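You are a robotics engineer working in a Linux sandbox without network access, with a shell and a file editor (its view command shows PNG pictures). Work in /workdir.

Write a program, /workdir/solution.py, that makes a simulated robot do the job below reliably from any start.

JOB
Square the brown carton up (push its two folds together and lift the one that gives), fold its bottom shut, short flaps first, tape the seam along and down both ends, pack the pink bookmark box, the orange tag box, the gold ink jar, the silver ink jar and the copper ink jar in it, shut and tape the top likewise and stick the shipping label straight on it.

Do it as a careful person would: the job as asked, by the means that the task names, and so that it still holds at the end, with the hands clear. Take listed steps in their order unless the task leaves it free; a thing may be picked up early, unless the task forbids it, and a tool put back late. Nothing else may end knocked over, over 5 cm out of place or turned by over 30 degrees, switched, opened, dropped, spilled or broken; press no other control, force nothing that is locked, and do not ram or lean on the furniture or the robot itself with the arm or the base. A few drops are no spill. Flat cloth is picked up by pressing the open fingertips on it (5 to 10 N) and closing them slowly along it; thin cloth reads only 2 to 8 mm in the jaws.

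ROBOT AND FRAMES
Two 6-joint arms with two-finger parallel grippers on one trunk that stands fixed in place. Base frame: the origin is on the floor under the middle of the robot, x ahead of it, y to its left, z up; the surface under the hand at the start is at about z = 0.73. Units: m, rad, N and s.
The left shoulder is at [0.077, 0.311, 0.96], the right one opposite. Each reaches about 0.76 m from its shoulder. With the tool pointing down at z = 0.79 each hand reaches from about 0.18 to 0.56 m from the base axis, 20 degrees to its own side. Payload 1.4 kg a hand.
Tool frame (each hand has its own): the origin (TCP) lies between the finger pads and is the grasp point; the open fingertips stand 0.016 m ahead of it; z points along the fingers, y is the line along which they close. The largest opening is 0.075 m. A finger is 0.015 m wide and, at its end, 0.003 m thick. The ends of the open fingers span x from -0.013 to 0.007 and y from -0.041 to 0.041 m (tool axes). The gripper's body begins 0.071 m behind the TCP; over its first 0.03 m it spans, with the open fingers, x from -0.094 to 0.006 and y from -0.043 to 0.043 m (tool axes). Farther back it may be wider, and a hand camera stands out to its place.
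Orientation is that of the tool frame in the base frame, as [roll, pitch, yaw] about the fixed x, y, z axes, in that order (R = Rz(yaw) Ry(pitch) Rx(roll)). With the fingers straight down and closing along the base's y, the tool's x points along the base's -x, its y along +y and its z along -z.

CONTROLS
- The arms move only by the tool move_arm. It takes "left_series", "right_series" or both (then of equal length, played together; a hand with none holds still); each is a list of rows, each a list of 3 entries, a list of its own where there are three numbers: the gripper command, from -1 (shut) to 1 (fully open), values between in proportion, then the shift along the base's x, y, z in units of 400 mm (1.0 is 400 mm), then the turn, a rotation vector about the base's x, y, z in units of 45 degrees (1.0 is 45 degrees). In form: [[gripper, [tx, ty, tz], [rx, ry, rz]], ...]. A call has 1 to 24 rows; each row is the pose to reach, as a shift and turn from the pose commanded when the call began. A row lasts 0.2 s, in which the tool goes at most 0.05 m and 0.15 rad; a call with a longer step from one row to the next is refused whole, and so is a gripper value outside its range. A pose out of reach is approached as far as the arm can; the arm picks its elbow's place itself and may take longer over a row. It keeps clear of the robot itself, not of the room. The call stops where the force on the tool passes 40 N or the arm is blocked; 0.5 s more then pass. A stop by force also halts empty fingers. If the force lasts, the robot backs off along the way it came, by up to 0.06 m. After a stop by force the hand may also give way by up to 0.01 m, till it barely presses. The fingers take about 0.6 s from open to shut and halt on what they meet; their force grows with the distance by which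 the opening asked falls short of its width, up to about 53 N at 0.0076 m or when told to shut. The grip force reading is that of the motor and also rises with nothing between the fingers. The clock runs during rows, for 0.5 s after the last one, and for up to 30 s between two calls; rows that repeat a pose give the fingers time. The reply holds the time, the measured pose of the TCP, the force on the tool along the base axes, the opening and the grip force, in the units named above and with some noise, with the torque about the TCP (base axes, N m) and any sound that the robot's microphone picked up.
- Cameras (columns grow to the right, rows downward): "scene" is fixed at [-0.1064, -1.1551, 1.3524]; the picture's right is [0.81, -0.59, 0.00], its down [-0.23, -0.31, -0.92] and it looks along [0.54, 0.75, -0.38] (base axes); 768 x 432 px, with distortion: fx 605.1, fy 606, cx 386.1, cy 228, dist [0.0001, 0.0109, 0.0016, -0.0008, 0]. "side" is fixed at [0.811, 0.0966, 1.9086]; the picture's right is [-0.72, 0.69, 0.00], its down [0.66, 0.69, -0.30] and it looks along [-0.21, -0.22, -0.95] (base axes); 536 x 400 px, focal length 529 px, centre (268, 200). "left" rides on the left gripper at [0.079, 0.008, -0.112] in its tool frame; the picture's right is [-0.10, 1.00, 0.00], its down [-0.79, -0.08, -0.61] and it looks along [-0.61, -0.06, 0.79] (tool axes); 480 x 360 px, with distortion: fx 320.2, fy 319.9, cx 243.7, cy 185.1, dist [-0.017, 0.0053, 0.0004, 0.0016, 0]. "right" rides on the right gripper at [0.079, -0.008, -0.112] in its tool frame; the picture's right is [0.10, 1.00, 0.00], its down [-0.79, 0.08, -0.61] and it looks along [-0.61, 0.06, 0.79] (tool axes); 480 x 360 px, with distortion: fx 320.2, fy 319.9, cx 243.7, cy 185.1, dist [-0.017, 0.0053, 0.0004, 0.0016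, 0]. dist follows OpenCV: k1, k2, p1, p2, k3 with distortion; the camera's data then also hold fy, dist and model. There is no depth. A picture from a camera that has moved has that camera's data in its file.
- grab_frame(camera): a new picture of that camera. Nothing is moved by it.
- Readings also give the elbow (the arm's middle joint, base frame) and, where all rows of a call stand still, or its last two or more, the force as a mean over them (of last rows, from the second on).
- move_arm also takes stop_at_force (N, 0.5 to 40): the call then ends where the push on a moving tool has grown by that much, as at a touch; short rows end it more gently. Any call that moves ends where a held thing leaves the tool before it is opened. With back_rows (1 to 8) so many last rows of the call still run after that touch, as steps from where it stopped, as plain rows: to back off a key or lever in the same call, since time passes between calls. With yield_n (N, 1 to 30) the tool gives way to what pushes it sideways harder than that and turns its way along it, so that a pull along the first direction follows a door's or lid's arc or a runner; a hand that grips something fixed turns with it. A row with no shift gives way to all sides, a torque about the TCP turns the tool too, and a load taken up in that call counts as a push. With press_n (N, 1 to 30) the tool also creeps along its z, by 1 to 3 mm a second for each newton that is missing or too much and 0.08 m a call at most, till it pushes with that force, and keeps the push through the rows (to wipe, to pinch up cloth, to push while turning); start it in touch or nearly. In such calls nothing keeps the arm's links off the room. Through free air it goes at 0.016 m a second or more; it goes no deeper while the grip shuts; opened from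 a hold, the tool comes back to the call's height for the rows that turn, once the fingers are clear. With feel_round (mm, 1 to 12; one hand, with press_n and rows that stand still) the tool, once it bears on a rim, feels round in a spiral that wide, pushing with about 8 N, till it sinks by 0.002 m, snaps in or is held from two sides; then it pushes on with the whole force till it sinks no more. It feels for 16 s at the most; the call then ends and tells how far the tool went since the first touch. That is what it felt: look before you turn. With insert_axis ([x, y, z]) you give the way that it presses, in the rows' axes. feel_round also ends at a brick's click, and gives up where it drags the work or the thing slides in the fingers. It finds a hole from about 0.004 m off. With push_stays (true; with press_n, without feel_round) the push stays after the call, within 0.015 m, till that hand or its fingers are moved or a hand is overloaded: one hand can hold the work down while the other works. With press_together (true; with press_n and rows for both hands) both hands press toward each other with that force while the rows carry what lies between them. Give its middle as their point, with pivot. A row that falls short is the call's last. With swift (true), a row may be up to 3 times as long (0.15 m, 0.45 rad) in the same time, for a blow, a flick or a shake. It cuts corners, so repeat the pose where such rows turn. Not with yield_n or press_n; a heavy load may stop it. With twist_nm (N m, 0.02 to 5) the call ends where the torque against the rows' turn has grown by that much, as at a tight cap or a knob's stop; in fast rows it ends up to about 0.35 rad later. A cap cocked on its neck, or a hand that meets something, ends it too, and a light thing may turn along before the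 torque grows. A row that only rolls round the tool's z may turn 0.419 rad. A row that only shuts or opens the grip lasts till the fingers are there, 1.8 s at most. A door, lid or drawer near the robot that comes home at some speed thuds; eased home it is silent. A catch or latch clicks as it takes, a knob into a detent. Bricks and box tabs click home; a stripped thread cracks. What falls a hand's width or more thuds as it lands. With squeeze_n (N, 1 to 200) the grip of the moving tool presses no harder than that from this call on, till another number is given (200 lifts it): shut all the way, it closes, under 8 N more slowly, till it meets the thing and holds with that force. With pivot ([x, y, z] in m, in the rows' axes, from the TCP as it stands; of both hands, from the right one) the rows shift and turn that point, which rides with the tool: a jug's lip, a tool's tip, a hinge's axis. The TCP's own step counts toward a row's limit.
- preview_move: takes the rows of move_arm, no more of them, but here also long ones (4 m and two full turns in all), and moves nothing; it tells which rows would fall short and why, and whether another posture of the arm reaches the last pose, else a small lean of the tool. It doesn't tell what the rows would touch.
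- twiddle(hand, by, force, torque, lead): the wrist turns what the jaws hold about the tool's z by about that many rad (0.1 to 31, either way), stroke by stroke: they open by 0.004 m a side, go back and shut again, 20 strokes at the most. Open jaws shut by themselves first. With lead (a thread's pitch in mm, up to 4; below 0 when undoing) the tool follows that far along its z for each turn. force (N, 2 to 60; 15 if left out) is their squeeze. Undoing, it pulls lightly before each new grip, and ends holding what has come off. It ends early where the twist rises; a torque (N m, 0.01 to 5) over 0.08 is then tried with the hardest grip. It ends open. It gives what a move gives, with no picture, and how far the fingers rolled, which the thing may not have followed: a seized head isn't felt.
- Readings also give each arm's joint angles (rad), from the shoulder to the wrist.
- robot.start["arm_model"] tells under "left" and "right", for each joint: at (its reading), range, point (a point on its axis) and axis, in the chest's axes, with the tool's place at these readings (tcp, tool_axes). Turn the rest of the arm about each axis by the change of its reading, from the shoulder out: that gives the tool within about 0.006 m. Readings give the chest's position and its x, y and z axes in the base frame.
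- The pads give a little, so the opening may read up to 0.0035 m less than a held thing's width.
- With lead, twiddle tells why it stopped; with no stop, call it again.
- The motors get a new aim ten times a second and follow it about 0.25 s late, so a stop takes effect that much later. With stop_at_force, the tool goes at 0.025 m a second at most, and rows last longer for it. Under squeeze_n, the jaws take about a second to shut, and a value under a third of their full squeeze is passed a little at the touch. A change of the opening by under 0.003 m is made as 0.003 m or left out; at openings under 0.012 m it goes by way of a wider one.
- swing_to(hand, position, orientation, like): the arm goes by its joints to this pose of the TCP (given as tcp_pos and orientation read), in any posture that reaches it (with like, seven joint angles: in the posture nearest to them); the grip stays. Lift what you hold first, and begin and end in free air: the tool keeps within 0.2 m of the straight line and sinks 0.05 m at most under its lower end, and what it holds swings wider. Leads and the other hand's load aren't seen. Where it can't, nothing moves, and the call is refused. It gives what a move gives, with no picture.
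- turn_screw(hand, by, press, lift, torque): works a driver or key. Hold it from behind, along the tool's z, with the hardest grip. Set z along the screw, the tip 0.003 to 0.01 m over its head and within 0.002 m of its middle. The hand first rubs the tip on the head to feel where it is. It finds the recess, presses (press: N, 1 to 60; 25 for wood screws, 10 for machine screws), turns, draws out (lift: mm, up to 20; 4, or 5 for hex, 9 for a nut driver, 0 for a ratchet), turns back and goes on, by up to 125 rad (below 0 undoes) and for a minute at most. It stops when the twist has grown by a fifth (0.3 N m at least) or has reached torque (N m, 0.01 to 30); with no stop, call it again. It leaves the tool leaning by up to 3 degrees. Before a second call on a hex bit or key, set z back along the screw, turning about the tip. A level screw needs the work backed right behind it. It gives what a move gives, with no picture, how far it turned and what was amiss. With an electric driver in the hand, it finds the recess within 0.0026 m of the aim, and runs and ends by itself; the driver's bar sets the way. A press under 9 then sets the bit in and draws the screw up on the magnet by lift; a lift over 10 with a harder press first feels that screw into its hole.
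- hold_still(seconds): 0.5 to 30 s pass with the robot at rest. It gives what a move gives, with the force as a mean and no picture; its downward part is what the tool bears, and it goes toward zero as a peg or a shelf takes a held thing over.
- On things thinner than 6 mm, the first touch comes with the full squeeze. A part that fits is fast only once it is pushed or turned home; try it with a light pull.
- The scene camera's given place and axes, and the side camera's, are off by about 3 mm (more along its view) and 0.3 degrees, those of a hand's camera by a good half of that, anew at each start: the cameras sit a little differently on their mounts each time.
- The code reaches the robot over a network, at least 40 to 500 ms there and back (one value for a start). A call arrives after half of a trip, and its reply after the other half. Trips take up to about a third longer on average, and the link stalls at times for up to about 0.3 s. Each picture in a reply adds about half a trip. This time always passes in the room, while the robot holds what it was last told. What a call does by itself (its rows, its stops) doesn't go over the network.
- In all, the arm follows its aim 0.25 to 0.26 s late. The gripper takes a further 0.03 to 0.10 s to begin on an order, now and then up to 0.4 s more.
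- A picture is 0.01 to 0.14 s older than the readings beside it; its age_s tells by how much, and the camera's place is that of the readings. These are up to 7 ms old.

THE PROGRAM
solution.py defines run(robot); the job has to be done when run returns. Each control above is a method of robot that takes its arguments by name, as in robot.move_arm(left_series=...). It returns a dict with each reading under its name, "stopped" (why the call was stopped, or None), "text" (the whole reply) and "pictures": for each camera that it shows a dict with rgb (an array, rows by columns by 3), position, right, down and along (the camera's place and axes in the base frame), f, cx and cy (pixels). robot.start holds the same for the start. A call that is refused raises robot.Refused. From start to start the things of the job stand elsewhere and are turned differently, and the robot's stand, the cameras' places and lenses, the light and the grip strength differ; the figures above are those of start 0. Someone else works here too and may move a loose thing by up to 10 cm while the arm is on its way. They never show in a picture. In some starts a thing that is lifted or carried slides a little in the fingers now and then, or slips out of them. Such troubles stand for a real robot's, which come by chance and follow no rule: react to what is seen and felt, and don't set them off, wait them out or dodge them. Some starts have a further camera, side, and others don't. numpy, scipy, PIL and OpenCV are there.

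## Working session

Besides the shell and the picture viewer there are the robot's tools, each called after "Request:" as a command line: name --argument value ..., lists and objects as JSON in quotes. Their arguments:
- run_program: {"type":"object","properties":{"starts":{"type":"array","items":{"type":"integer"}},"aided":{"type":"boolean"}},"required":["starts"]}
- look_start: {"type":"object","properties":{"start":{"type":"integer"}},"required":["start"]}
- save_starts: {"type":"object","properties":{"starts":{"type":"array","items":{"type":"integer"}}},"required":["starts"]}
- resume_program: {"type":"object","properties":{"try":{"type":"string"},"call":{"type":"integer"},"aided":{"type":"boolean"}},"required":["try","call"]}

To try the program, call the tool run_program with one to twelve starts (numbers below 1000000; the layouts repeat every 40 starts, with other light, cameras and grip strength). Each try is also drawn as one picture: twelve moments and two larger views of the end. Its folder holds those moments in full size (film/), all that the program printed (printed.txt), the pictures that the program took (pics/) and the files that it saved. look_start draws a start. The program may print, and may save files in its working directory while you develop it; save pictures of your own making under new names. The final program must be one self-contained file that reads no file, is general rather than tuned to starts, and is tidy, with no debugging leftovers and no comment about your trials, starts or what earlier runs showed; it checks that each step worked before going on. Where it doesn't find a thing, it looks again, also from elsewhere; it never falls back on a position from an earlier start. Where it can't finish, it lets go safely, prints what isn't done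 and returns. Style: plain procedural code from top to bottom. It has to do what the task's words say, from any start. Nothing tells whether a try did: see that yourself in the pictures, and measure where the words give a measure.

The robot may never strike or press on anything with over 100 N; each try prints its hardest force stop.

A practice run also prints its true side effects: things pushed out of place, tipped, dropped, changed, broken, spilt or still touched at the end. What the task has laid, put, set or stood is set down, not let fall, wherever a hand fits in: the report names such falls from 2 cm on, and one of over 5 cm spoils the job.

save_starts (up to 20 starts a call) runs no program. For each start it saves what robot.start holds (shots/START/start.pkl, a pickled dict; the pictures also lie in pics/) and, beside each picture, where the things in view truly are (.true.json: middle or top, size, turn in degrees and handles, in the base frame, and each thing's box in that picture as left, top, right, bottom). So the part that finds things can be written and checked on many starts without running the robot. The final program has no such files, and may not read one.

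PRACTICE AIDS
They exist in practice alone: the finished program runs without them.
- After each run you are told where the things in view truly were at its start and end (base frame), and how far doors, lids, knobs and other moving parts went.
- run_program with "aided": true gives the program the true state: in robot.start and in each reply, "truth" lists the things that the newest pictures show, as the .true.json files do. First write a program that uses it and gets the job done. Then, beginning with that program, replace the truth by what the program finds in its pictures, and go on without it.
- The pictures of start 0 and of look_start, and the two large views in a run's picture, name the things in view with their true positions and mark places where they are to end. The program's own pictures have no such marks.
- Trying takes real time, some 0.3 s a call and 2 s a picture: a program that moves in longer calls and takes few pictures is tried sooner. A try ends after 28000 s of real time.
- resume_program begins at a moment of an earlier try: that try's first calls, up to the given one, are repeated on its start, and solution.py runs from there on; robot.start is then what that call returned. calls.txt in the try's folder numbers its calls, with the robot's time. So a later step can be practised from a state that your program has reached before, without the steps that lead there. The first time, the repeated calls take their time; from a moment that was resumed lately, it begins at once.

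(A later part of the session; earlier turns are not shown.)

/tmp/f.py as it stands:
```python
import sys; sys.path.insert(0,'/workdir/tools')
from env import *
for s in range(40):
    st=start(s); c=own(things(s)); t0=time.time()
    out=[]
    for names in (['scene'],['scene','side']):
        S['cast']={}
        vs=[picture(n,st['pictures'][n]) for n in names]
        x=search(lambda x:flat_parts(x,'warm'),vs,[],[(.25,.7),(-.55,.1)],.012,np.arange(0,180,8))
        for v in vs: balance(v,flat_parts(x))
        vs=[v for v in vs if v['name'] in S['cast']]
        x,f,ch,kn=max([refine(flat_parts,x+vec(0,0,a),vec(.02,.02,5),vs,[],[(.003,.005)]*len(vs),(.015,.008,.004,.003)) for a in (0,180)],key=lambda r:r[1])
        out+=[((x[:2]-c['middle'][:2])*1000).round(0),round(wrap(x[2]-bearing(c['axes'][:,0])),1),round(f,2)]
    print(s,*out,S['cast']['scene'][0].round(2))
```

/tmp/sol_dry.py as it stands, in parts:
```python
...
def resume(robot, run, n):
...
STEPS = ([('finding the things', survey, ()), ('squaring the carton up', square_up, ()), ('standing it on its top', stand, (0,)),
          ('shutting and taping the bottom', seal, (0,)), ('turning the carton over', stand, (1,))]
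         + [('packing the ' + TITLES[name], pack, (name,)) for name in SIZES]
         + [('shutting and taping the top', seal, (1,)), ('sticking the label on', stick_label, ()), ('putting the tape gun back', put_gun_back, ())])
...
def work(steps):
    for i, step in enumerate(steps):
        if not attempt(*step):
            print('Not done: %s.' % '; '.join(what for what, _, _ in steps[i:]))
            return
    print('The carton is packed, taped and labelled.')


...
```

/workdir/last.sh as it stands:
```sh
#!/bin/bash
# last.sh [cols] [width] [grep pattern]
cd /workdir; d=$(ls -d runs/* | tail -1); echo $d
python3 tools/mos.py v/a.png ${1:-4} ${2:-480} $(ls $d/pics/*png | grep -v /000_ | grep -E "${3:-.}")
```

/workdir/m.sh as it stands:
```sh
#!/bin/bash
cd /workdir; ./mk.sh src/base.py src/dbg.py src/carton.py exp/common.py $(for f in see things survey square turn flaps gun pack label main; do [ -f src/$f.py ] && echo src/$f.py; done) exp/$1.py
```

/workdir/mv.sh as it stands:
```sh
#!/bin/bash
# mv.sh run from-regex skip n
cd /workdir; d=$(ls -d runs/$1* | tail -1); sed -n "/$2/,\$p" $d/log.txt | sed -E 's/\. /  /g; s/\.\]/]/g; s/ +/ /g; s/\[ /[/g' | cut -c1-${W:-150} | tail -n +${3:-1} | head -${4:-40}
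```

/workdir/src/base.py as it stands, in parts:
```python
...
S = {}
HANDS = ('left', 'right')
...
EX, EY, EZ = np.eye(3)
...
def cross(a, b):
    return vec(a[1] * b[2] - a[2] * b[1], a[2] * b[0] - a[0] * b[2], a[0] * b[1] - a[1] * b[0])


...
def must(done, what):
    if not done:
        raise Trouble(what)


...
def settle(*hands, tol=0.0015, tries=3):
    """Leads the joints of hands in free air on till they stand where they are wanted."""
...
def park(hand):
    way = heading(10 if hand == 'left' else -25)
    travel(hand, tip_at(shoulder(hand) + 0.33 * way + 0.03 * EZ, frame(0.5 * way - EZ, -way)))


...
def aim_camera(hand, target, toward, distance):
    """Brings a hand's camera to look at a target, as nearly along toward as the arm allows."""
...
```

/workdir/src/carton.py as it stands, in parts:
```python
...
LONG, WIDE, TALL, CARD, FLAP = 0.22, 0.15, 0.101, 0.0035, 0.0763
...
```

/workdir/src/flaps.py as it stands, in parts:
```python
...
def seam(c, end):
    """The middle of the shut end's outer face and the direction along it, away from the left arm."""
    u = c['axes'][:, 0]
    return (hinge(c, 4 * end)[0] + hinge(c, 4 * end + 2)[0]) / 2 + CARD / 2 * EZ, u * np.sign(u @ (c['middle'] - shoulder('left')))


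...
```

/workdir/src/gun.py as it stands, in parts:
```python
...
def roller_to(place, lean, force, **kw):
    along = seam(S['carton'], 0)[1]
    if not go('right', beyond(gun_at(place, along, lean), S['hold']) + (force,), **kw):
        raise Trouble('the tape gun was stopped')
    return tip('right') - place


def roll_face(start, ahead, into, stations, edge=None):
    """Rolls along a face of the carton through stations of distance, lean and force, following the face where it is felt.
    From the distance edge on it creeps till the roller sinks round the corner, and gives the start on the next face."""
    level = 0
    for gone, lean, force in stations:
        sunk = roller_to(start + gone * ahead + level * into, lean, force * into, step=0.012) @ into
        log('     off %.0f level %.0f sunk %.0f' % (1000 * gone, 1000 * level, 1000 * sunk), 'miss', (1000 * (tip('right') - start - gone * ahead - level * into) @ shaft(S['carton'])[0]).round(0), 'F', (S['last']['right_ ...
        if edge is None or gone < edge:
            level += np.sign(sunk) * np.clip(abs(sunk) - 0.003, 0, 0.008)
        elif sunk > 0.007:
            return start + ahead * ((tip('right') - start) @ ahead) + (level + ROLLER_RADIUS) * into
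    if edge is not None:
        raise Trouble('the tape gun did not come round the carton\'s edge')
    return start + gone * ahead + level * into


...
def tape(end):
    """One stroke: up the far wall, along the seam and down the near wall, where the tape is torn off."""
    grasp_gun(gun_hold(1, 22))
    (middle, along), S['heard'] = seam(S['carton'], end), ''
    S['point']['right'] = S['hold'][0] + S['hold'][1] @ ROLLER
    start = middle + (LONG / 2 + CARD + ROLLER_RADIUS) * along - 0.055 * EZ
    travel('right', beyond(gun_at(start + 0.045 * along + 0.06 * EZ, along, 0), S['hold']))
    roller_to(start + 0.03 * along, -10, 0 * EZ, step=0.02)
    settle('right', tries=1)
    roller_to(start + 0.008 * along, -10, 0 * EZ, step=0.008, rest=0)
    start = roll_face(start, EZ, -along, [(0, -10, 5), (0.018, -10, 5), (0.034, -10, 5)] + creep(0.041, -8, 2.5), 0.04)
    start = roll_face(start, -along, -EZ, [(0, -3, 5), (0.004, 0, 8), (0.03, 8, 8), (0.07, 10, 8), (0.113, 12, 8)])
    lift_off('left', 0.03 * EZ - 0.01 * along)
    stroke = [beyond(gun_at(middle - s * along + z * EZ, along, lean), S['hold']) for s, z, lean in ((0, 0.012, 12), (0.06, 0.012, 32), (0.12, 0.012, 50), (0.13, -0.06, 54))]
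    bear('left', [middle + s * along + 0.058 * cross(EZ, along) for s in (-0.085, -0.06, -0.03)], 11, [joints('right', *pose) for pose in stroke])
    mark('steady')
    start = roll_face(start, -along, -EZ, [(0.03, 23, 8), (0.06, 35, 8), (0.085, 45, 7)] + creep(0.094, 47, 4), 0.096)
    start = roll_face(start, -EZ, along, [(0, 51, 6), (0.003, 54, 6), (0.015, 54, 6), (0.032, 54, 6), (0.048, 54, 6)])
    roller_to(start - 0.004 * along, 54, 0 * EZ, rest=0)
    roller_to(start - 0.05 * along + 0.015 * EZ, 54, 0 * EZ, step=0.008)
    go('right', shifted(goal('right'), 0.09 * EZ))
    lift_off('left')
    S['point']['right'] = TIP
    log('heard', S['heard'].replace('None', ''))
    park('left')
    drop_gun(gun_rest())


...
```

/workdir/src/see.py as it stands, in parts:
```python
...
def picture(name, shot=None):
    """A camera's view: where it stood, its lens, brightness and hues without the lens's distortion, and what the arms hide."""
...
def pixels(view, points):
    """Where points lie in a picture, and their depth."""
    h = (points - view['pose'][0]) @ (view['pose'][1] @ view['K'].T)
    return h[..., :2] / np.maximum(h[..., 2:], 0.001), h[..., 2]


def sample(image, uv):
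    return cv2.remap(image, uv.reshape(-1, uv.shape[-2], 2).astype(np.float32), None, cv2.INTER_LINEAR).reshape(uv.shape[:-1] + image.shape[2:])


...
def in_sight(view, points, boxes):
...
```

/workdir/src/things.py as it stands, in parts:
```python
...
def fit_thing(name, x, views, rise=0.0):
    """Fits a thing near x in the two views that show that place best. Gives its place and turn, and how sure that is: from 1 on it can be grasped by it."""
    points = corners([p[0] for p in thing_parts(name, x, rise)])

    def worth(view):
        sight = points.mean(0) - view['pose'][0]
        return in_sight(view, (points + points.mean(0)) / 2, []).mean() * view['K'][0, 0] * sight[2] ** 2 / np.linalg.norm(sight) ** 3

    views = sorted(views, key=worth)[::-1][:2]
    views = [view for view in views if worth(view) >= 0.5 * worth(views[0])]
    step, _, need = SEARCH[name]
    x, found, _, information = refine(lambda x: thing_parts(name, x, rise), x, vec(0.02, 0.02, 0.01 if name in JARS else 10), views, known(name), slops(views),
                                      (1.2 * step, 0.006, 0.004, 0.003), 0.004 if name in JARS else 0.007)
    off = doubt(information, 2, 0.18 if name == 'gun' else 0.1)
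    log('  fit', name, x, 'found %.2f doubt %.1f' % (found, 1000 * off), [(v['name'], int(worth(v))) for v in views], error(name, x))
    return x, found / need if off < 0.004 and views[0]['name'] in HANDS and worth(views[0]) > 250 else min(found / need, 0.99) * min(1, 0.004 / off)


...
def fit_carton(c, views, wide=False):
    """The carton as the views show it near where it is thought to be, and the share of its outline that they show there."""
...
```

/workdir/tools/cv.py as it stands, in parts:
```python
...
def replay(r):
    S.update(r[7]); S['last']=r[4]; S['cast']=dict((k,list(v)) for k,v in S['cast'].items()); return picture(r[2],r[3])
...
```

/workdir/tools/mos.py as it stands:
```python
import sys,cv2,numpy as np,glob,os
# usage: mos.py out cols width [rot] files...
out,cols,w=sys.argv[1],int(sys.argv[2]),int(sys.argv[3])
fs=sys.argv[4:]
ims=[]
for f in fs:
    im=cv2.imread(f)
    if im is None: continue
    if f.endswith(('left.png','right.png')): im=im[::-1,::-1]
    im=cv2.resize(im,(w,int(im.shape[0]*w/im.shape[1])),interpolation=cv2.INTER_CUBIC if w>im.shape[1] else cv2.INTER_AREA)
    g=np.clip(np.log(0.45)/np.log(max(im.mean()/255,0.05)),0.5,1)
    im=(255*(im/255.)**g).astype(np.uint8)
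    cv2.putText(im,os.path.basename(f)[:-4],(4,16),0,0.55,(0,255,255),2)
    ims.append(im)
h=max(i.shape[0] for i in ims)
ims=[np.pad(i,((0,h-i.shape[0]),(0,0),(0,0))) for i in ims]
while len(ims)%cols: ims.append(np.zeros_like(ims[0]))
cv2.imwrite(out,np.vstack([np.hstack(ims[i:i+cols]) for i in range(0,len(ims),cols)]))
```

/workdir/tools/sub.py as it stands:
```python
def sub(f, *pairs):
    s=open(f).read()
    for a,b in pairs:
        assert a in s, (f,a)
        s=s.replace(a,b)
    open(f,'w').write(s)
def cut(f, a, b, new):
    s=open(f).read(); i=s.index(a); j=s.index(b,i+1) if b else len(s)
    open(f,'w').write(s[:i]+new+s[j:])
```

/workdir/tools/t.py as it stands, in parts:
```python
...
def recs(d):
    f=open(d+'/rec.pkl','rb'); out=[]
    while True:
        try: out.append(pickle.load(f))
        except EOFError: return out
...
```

View /workdir/v/a.png

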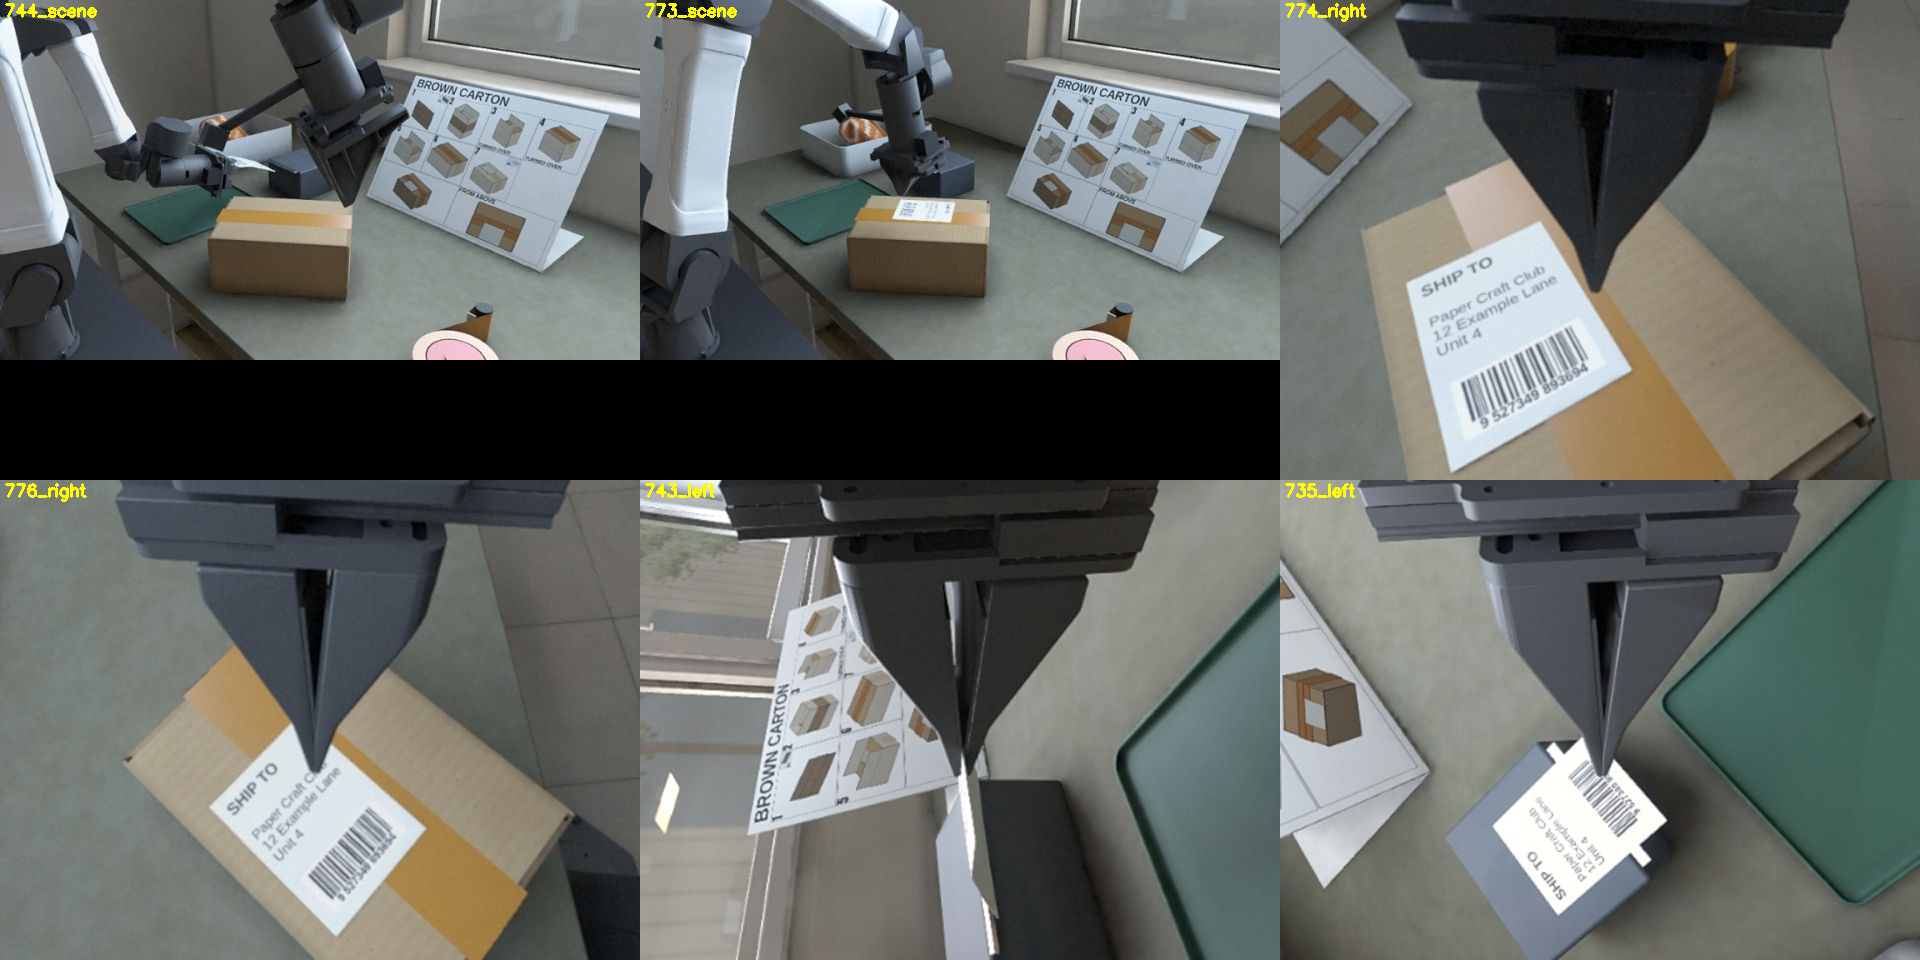

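```bash
cd /workdir && python3 - <<'E'
exec(open('tools/sub.py').read())
sub('src/gun.py',
("""    roller_to(start + 0.03 * along, -10, 0 * EZ, step=0.02)
    settle('right', tries=1)
    roller_to(start + 0.008 * along, -10, 0 * EZ, step=0.008, rest=0)
""","""    roller_to(start + 0.03 * along - 0.006 * EZ, -10, 0 * EZ, step=0.02)
    settle('right', tries=1)
    roller_to(start + 0.01 * along - 0.004 * EZ, -10, 0 * EZ, step=0.008, rest=0)
"""),
("[(0, -10, 5), (0.018, -10, 5), (0.034, -10, 5)]", "[(0.004, -10, 5), (0.019, -10, 5), (0.034, -10, 5)]"),
("[(0, 51, 6), (0.003, 54, 6), (0.015, 54, 6), (0.032, 54, 6), (0.048, 54, 6)]", "[(0.009, 50, 6), (0.015, 53, 6), (0.025, 54, 6), (0.037, 54, 6), (0.05, 54, 6)]"),
("""        if edge is None or gone < edge:
""","""        if edge is None or gone < edge:
            must(sunk < 0.025, 'the tape gun has left the carton')
"""))
E
cat > exp/res.py <<'E'


TRIES = 2


def ends(end):
    middle, along = seam(S['carton'], end)
    for hand, out in (('right', along), ('left', -along)):
        aim_camera(hand, middle + LONG / 2 * out - 0.02 * EZ, -out - 0.8 * EZ, 0.27)
        picture(hand)
        park(hand)


def run(robot):
    resume(robot, '078_start77', 672)
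    ends(1)
    work(STEPS[10:11])
    ends(1)
E
./m.sh res
```

```text
(no output)
```

Request:
resume_program --try "078_start77" --call 672 --aided true

```text
start 77: the program ran to its end; ended at 1445 s after 82 calls; force stops 0; side effects: none; picture: runs/079_start77/film.png
truly, at the start (base frame, m): brown carton middle [0.46, -0.155, 0.732], turned -90.0 degrees; pink bookmark box middle [0.385, 0.105, 0.746], turned -90.0 degrees; brown carton inside top [0.415, -0.155, 0.808], turned -90.0 degrees; orange tag box middle [0.47, 0.105, 0.75], turned -90.0 degrees; gold ink jar middle [0.548, 0.169, 0.754], turned -90.0 degrees; silver ink jar middle [0.548, 0.105, 0.754], turned -90.0 degrees; copper ink jar middle [0.548, 0.041, 0.754], turned -90.0 degrees; shipping label middle [0.677, 0.04, 0.805], turned -90.0 degrees; brown carton front bottom flap middle [0.371, -0.155, 0.732], turned to 0.0 degrees (shut 90.0, open 0.0); brown carton left bottom flap middle [0.375, -0.12, 0.738], turned to 0.0 degrees (shut 90.0, open 0.0); brown carton back bottom flap middle [0.371, -0.305, 0.741], turned to 0.0 degrees (shut 90.0, open 0.0); brown carton left wall middle [0.46, -0.12, 0.738], turned to 2.0 degrees (shut 90.0, open 0.0); brown carton right bottom flap middle [0.375, -0.34, 0.734], turned to -0.0 degrees (shut 90.0, open 0.0); brown carton back wall middle [0.46, -0.305, 0.741], turned to 178.0 degrees (shut 90.0, open 0.0); brown carton right wall middle [0.46, -0.34, 0.734], turned to 2.0 degrees (shut 90.0, open 0.0); brown carton left top flap middle [0.545, -0.12, 0.738], turned to 0.0 degrees (shut 90.0, open 0.0)
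truly, at the end (base frame, m): brown carton middle [0.52, -0.157, 0.782], turned -48.0 degrees; pink bookmark box middle [0.504, -0.2, 0.749], turned 132.0 degrees; brown carton inside top [0.463, -0.209, 0.738], turned -48.0 degrees; orange tag box middle [0.464, -0.256, 0.753], turned -48.0 degrees; gold ink jar middle [0.538, -0.252, 0.781], turned -160.0 degrees; silver ink jar middle [0.51, -0.22, 0.781], turned -131.0 degrees; copper ink jar middle [0.491, -0.271, 0.789], turned -161.0 degrees; shipping label middle [0.677, 0.04, 0.805], turned -90.0 degrees; brown carton back top flap middle [0.435, -0.235, 0.833], turned to 90.2 degrees (shut 90.0, open 0.0); brown carton back wall middle [0.406, -0.26, 0.782], turned to 90.3 degrees (shut 90.0, open 0.0); brown carton right top flap middle [0.513, -0.264, 0.829], turned to 90.0 degrees (shut 90.0, open 0.0); red tape gun middle [0.427, -0.6, 0.759], turned 44.0 degrees; brown carton right wall middle [0.538, -0.292, 0.782], turned to 89.7 degrees (shut 90.0, open 0.0); brown carton front top flap middle [0.492, -0.183, 0.833], turned to 90.3 degrees (shut 90.0, open 0.0); brown carton left top flap middle [0.414, -0.154, 0.828], turned to 91.7 degrees (shut 90.0, open 0.0); brown carton back bottom flap middle [0.435, -0.235, 0.732], turned to 90.0 degrees (shut 90.0, open 0.0)
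truly, parts that move: brown carton front bottom flap turns from 90 (shut) to 0 (open) degrees: 0 at the start, 0 to 0 on the way, 0 at the end; brown carton left bottom flap turns from 90 (shut) to 0 (open) degrees: 0 at the start, 0 to 89.7 on the way, 89.7 at the end; brown carton back bottom flap turns from 90 (shut) to 0 (open) degrees: 0 at the start, 0 to 90 on the way, 90 at the end; brown carton left wall turns from 90 (shut) to 0 (open) degrees: 2 at the start, 2 to 89.8 on the way, 89.7 at the end; brown carton right bottom flap turns from 90 (shut) to 0 (open) degrees: -0 at the start, -0 to 89.7 on the way, 89.7 at the end; brown carton back wall turns from 90 (shut) to 0 (open) degrees: 178 at the start, 90.2 to 178 on the way, 90.3 at the end; brown carton right wall turns from 90 (shut) to 0 (open) degrees: 2 at the start, 2 to 89.8 on the way, 89.7 at the end; brown carton left top flap turns from 90 (shut) to 0 (open) degrees: 0 at the start, 0 to 172 on the way, 91.7 at the end
The carton is packed, taped and labelled.
```

```bash
cd /workdir && ./mv.sh 079 'resumed' 1 200 | grep -vE '^ #[0-9]+ [rl] ' | cut -c1-130; ./last.sh 4 480 'left|right'
```

```text
resumed 078_start77 672 1279.8
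aim right 2.2 [-0.1 0.49 -0.86] 0.2295
travel right 0.001 [0.016 0.044]
travel right 0.014 [0.044 0.068]
aim left 0.0 [0.53 -0.59 -0.61] 0.27
travel left 0.026 [0.068 0.056]
travel left 0.026 [0.056 0.068]
STEP shutting and taping the top 678 1297.8
 see #679 0 ['sc'] found 0.87 [457 -205 783] yaw 131 open 90 [90 90 90 90 79 84 100 120] ERR [-6 4 1] rot [0 -0 -1] open 0 flaps [
travel left 0.011 [0.068 0.041]
pressed [-17 14 -8]
 see #688 0 ['sc'] found 0.90 [456 -206 783] yaw 132 open 90 [90 90 90 90 90 90 90 90] ERR [-7 3 1] rot [0 -0 -0] open 0 flaps [90
MARK shut 689
travel right 0.003 [0.068 0.016]
 fit gun [0.4484 -0.566 43.6964] found 0.87 doubt 1.7 [('right', 1165)] ERR -3 2 -0
travel right 0.009 [0.013 0.043]
 ! heard: rip, snap, rip
 off 4 level 0 sunk -3 miss [3 4 -3] F [10 2 -5]
 ! heard: rip
 off 19 level -0 sunk -2 miss [2 3 -3] F [6 2 -7]
 ! heard: rip
 off 34 level -0 sunk -2 miss [2 2 -4] F [6 1 -7]
 off 41 level -0 sunk -6 miss [6 3 -2] F [7 0 -2]
 off 46 level -0 sunk -6 miss [6 2 -4] F [2 -1 -8]
 off 50 level -0 sunk -6 miss [6 2 -5] F [3 1 -7]
 off 54 level -0 sunk -3 miss [3 1 -3] F [3 -0 -5]
 off 59 level -0 sunk 5 miss [-5 0 -1] F [1 -1 -4]
 off 64 level -0 sunk 31 miss [-31 -5 -3] F [1 0 -6]
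 ! heard: rip
 off 0 level 0 sunk 3 miss [-22 -6 -3] F [4 1 2]
 off 4 level 0 sunk 3 miss [-18 -6 -3] F [4 1 5]
 ! heard: rip
 off 30 level 0 sunk 2 miss [-3 -5 -2] F [3 1 6]
 ! heard: rip
 off 70 level 0 sunk 2 miss [-3 -4 -2] F [3 1 4]
 ! heard: rip
 off 113 level 0 sunk 2 miss [-3 -4 -2] F [3 2 4]
bear left cost 0.8
travel left 0.001 [0.017 0.03 ]
MARK steady 722
 ! heard: rip
 off 30 level 0 sunk 1 miss [-4 -3 -1] F [1 2 5]
 ! heard: rip
 off 60 level 0 sunk 0 miss [-2 -2 -0] F [0 -0 5]
 ! heard: rip
 off 85 level 0 sunk -2 miss [2 -1 2] F [1 -0 5]
 ! heard: rip
 off 94 level 0 sunk -4 miss [3 -2 4] F [2 -1 2]
 off 98 level -1 sunk -3 miss [3 -2 3] F [2 -1 -1]
 off 103 level -1 sunk 4 miss [-7 -0 -4] F [-0 -2 -3]
 off 108 level -1 sunk 20 miss [-11 -9 -20] F [3 -1 -4]
 ! heard: rip
 off 9 level 0 sunk 7 miss [7 -10 -1] F [-4 0 -3]
 ! heard: rip
 off 15 level 4 sunk 3 miss [3 -5 -2] F [-4 -1 -2]
 off 25 level 5 sunk 3 miss [3 -4 -1] F [-4 -1 -2]
 ! heard: rip
 off 37 level 5 sunk 3 miss [3 -3 3] F [-5 0 -2]
 ! heard: snap, rip
 off 50 level 5 sunk 3 miss [3 -2 3] F [-5 -0 -2]
 ! heard: snap
heard rip, snap, ripripripripripripripripripripripripripripsnap, ripsnap
travel left 0.006 [0.021 0.068]
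travel right 0.003 [0.038 0.013]
 see #746 0 ['sc'] found 0.91 [456 -206 783] yaw 131 open 90 [90 90 90 90 92 90 88 90] ERR [-7 3 1] rot [0 0 -1] open 0 flaps [90 
MARK shutting and taping the top 747
aim right 2.2 [-0.1 0.49 -0.86] 0.2295
travel right 0.001 [0.016 0.044]
travel right 0.014 [0.044 0.068]
aim left 0.0 [0.53 -0.59 -0.61] 0.27
travel left 0.025 [0.068 0.055]
travel left 0.026 [0.055 0.068]
runs/079_start77
```

View /workdir/v/a.png

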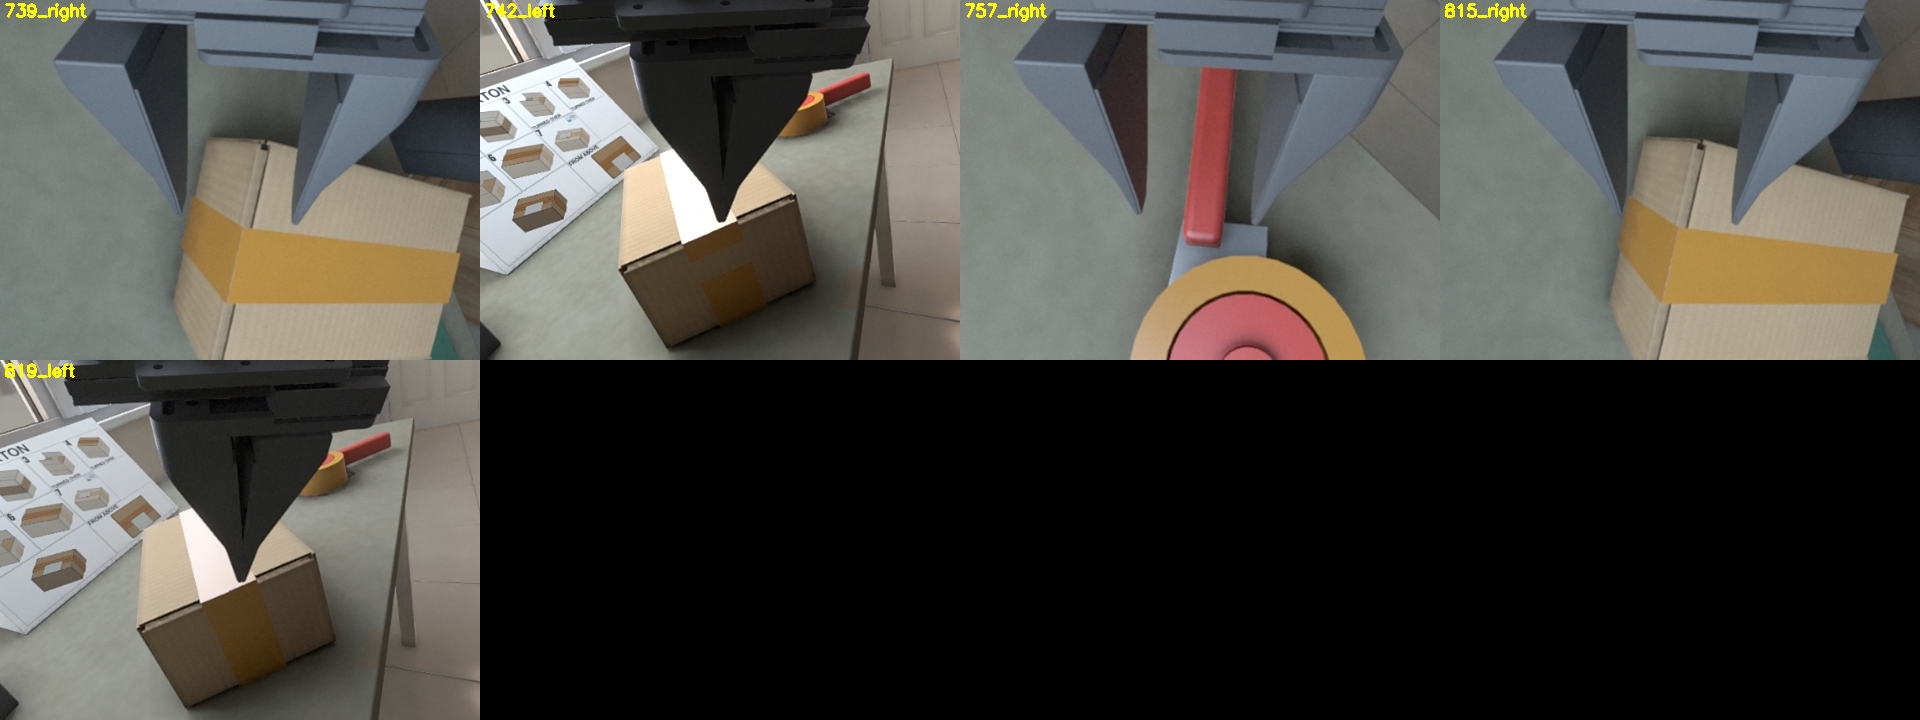

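```bash
cd /workdir && cat tools/cv.py | head -30; cat > /tmp/tc.py <<'E'
exec(open('/workdir/tools/cv.py').read())
def tape_contrast(view, at, across):
    """How far the hue on a strip as wide as the tape, near a place of the carton, stands out from that on both sides; None if the view does not show it."""
    points = at + np.arange(-24, 25)[:, None] * 0.002 * across
    hue = np.where(in_sight(view, points, []), sample(view['hues'], pixels(view, points[None])[0])[0].sum(1), np.nan)
    steps = [[np.mean(hue[m + side * np.arange(5, 10)] - hue[m + side * np.arange(14, 19)]) for side in (-1, 1)] for m in range(18, 31)]
    return np.array(steps)
for r in recs(sys.argv[1]):
    if r[0]=='snap' and r[2] in HANDS and r[1] in map(int,sys.argv[2:]):
        view=replay(r); c=S['carton']
        c2,found=fit_carton(c,[view])
        print(r[1],r[2],'found %.2f'%found,(1000*(c2['middle']-c['middle'])).round(0))
        for cc in (c,c2):
            middle,along=seam(cc,1); across=cross(EZ,along)
            st=[middle+(LONG/2+CARD)*along*s-d*EZ for s in ((1,) if r[2]=='right' else (-1,)) for d in (0.014,0.022,0.03)]+[middle+s*along for s in np.linspace(-.09,.09,7)]
            out=[]
            for at in st:
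                s=tape_contrast(view,at,across); v=np.abs(s).min(1)
                out.append('%5.2f'%(s[np.nanargmax(v)].mean() if np.isfinite(v).any() else np.nan))
            print('   ',' '.join(out))
E
grep -n "#67[0-9]\|#7[45][0-9]" runs/079_start77/log.txt | cut -c1-20 | tr '\n' ' '; python3 /tmp/tc.py 079 $(seq 673 678) $(seq 748 753)
```

```text
import sys; sys.path.insert(0,'/workdir/tools')
from env import *
import env
def replay(r):
    S.update(r[7]); S['last']=r[4]; S['cast']=dict((k,list(v)) for k,v in S['cast'].items()); return picture(r[2],r[3])
K=np.r_[[57.3]*6,[1000]*3,57.3,57.3]
if __name__=='__main__':
  out={}
  for s in (37,0,25,33,29,12):
    start(s); c=own(things(s)); x=vec(*c['middle'][:2],bearing(c['axes'][:,0]))
    rs=[r for r in recs('/workdir/runs/070_start%d'%s) if r[0]=='snap']
    for h in HANDS:
        vs=[];fs=[]
        for r in rs:
            if r[2]==h:
                v=replay(r); f,v['pose'],kn=sight_carton(v,x,11); fs.append(f)
                if f>.6: v['known']=kn; vs.append({k:v[k] for k in ('q','mount','pose','known','name')}); vs[-1]['aim']=S['aim'][h]
        out[s,h]=vs; print(s,h,np.round(fs,2))
  pickle.dump(out,open('/workdir/v/cv.pkl','wb'))
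4:  #673 r [ 521. -3 6:  #675 r [ 358. -4 9:  #676 l [319. -61 11:  #678 l [387. 35 13:  see #679 0 ['sc 125:  #740 r [ 637.  126:  #741 r [ 409.  127:  #742 r [ 408.  128:  #743 r [ 408.  129:  #744 r [ 408.  130:  #745 r [ 408.  131:  see #746 0 ['s 135:  #748 r [ 520.  137:  #750 r [ 357.  138:  #751 r [ 358.  141:  #752 l [319. - 143:  #754 l [386. 3 37 left [0.95 0.95 0.95 0.95]
37 right [0.96 0.94 0.95 0.93 0.94 0.95 0.96 0.95 0.91 0.95 0.94 0.96]
0 left [0.91 0.96 0.96 0.95 0.95 0.95 0.95 0.95 0.97 0.95 0.95 0.94]
0 right [0.96 0.95 0.96 0.95 0.93 0.96 0.94 0.94 0.96 0.96 0.96 0.95]
25 left [0.95 0.96 0.95 0.95 0.95 0.95 0.95 0.97 0.97 0.97 0.89 0.95]
25 right [0.95 0.95 0.9  0.95 0.94 0.96 0.96 0.95 0.96 0.96 0.95 0.96]
33 left [0.6  0.85 0.73 0.82 0.73 0.74 0.76 0.81 0.88 0.88 0.79 0.85]
33 right [0.75 0.83 0.84 0.9  0.84 0.95 0.85 0.81 0.8  0.7  0.92 0.96]
29 left [0.58 0.93 0.95 0.94 0.95 0.96 0.96 0.96 0.91 0.92 0.95 0.96]
29 right [0.95 0.94 0.85 0.92 0.95 0.95 0.94 0.95 0.95 0.95 0.95 0.95]
12 left [0.96 0.95 0.95 0.96 0.95 0.95 0.94 0.95 0.96 0.96 0.95 0.95]
12 right [0.95 0.94 0.95 0.95 0.95 0.79 0.96 0.96 0.96 0.91 0.95 0.96]Traceback (most recent call last):
  File "/tmp/tc.py", line 8, in <module>
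    for r in recs(sys.argv[1]):
             ~~~~^^^^^^^^^^^^^
  File "<string>", line 9, in recs
FileNotFoundError: [Errno 2] No such file or directory: '079/rec.pkl'
```

```bash
cd /workdir && sed -i "1s/.*/import sys; sys.path.insert(0,'\/workdir\/tools')\nfrom cv import */" /tmp/tc.py && python3 /tmp/tc.py runs/079_start77 $(seq 673 678) $(seq 748 753)
```

```text
674 right found 0.51 [ 1. -3.  0.]
     0.71  0.69  0.68  0.67  0.71  0.74  0.75  0.78  0.79  0.79
     0.70  0.68  0.66  0.68  0.71  0.73  0.76  0.78  0.79  0.78
677 left found 0.92 [ 2. -1.  0.]
     0.48  0.40  0.00   nan   nan   nan   nan   nan   nan   nan
     0.48  0.46  0.01   nan   nan   nan   nan   nan   nan   nan
749 right found 0.52 [ 2. -4.  0.]
     0.70  0.69  0.67  0.68  0.71  0.74  0.75  0.77  0.79  0.79
     0.69  0.68  0.66  0.68  0.71  0.74  0.75  0.78  0.79  0.79
753 left found 0.91 [ 1. -2.  0.]
     0.50  0.49  0.52   nan   nan   nan   nan   nan   nan   nan
     0.50  0.49  0.50   nan   nan   nan   nan   nan   nan   nan
```

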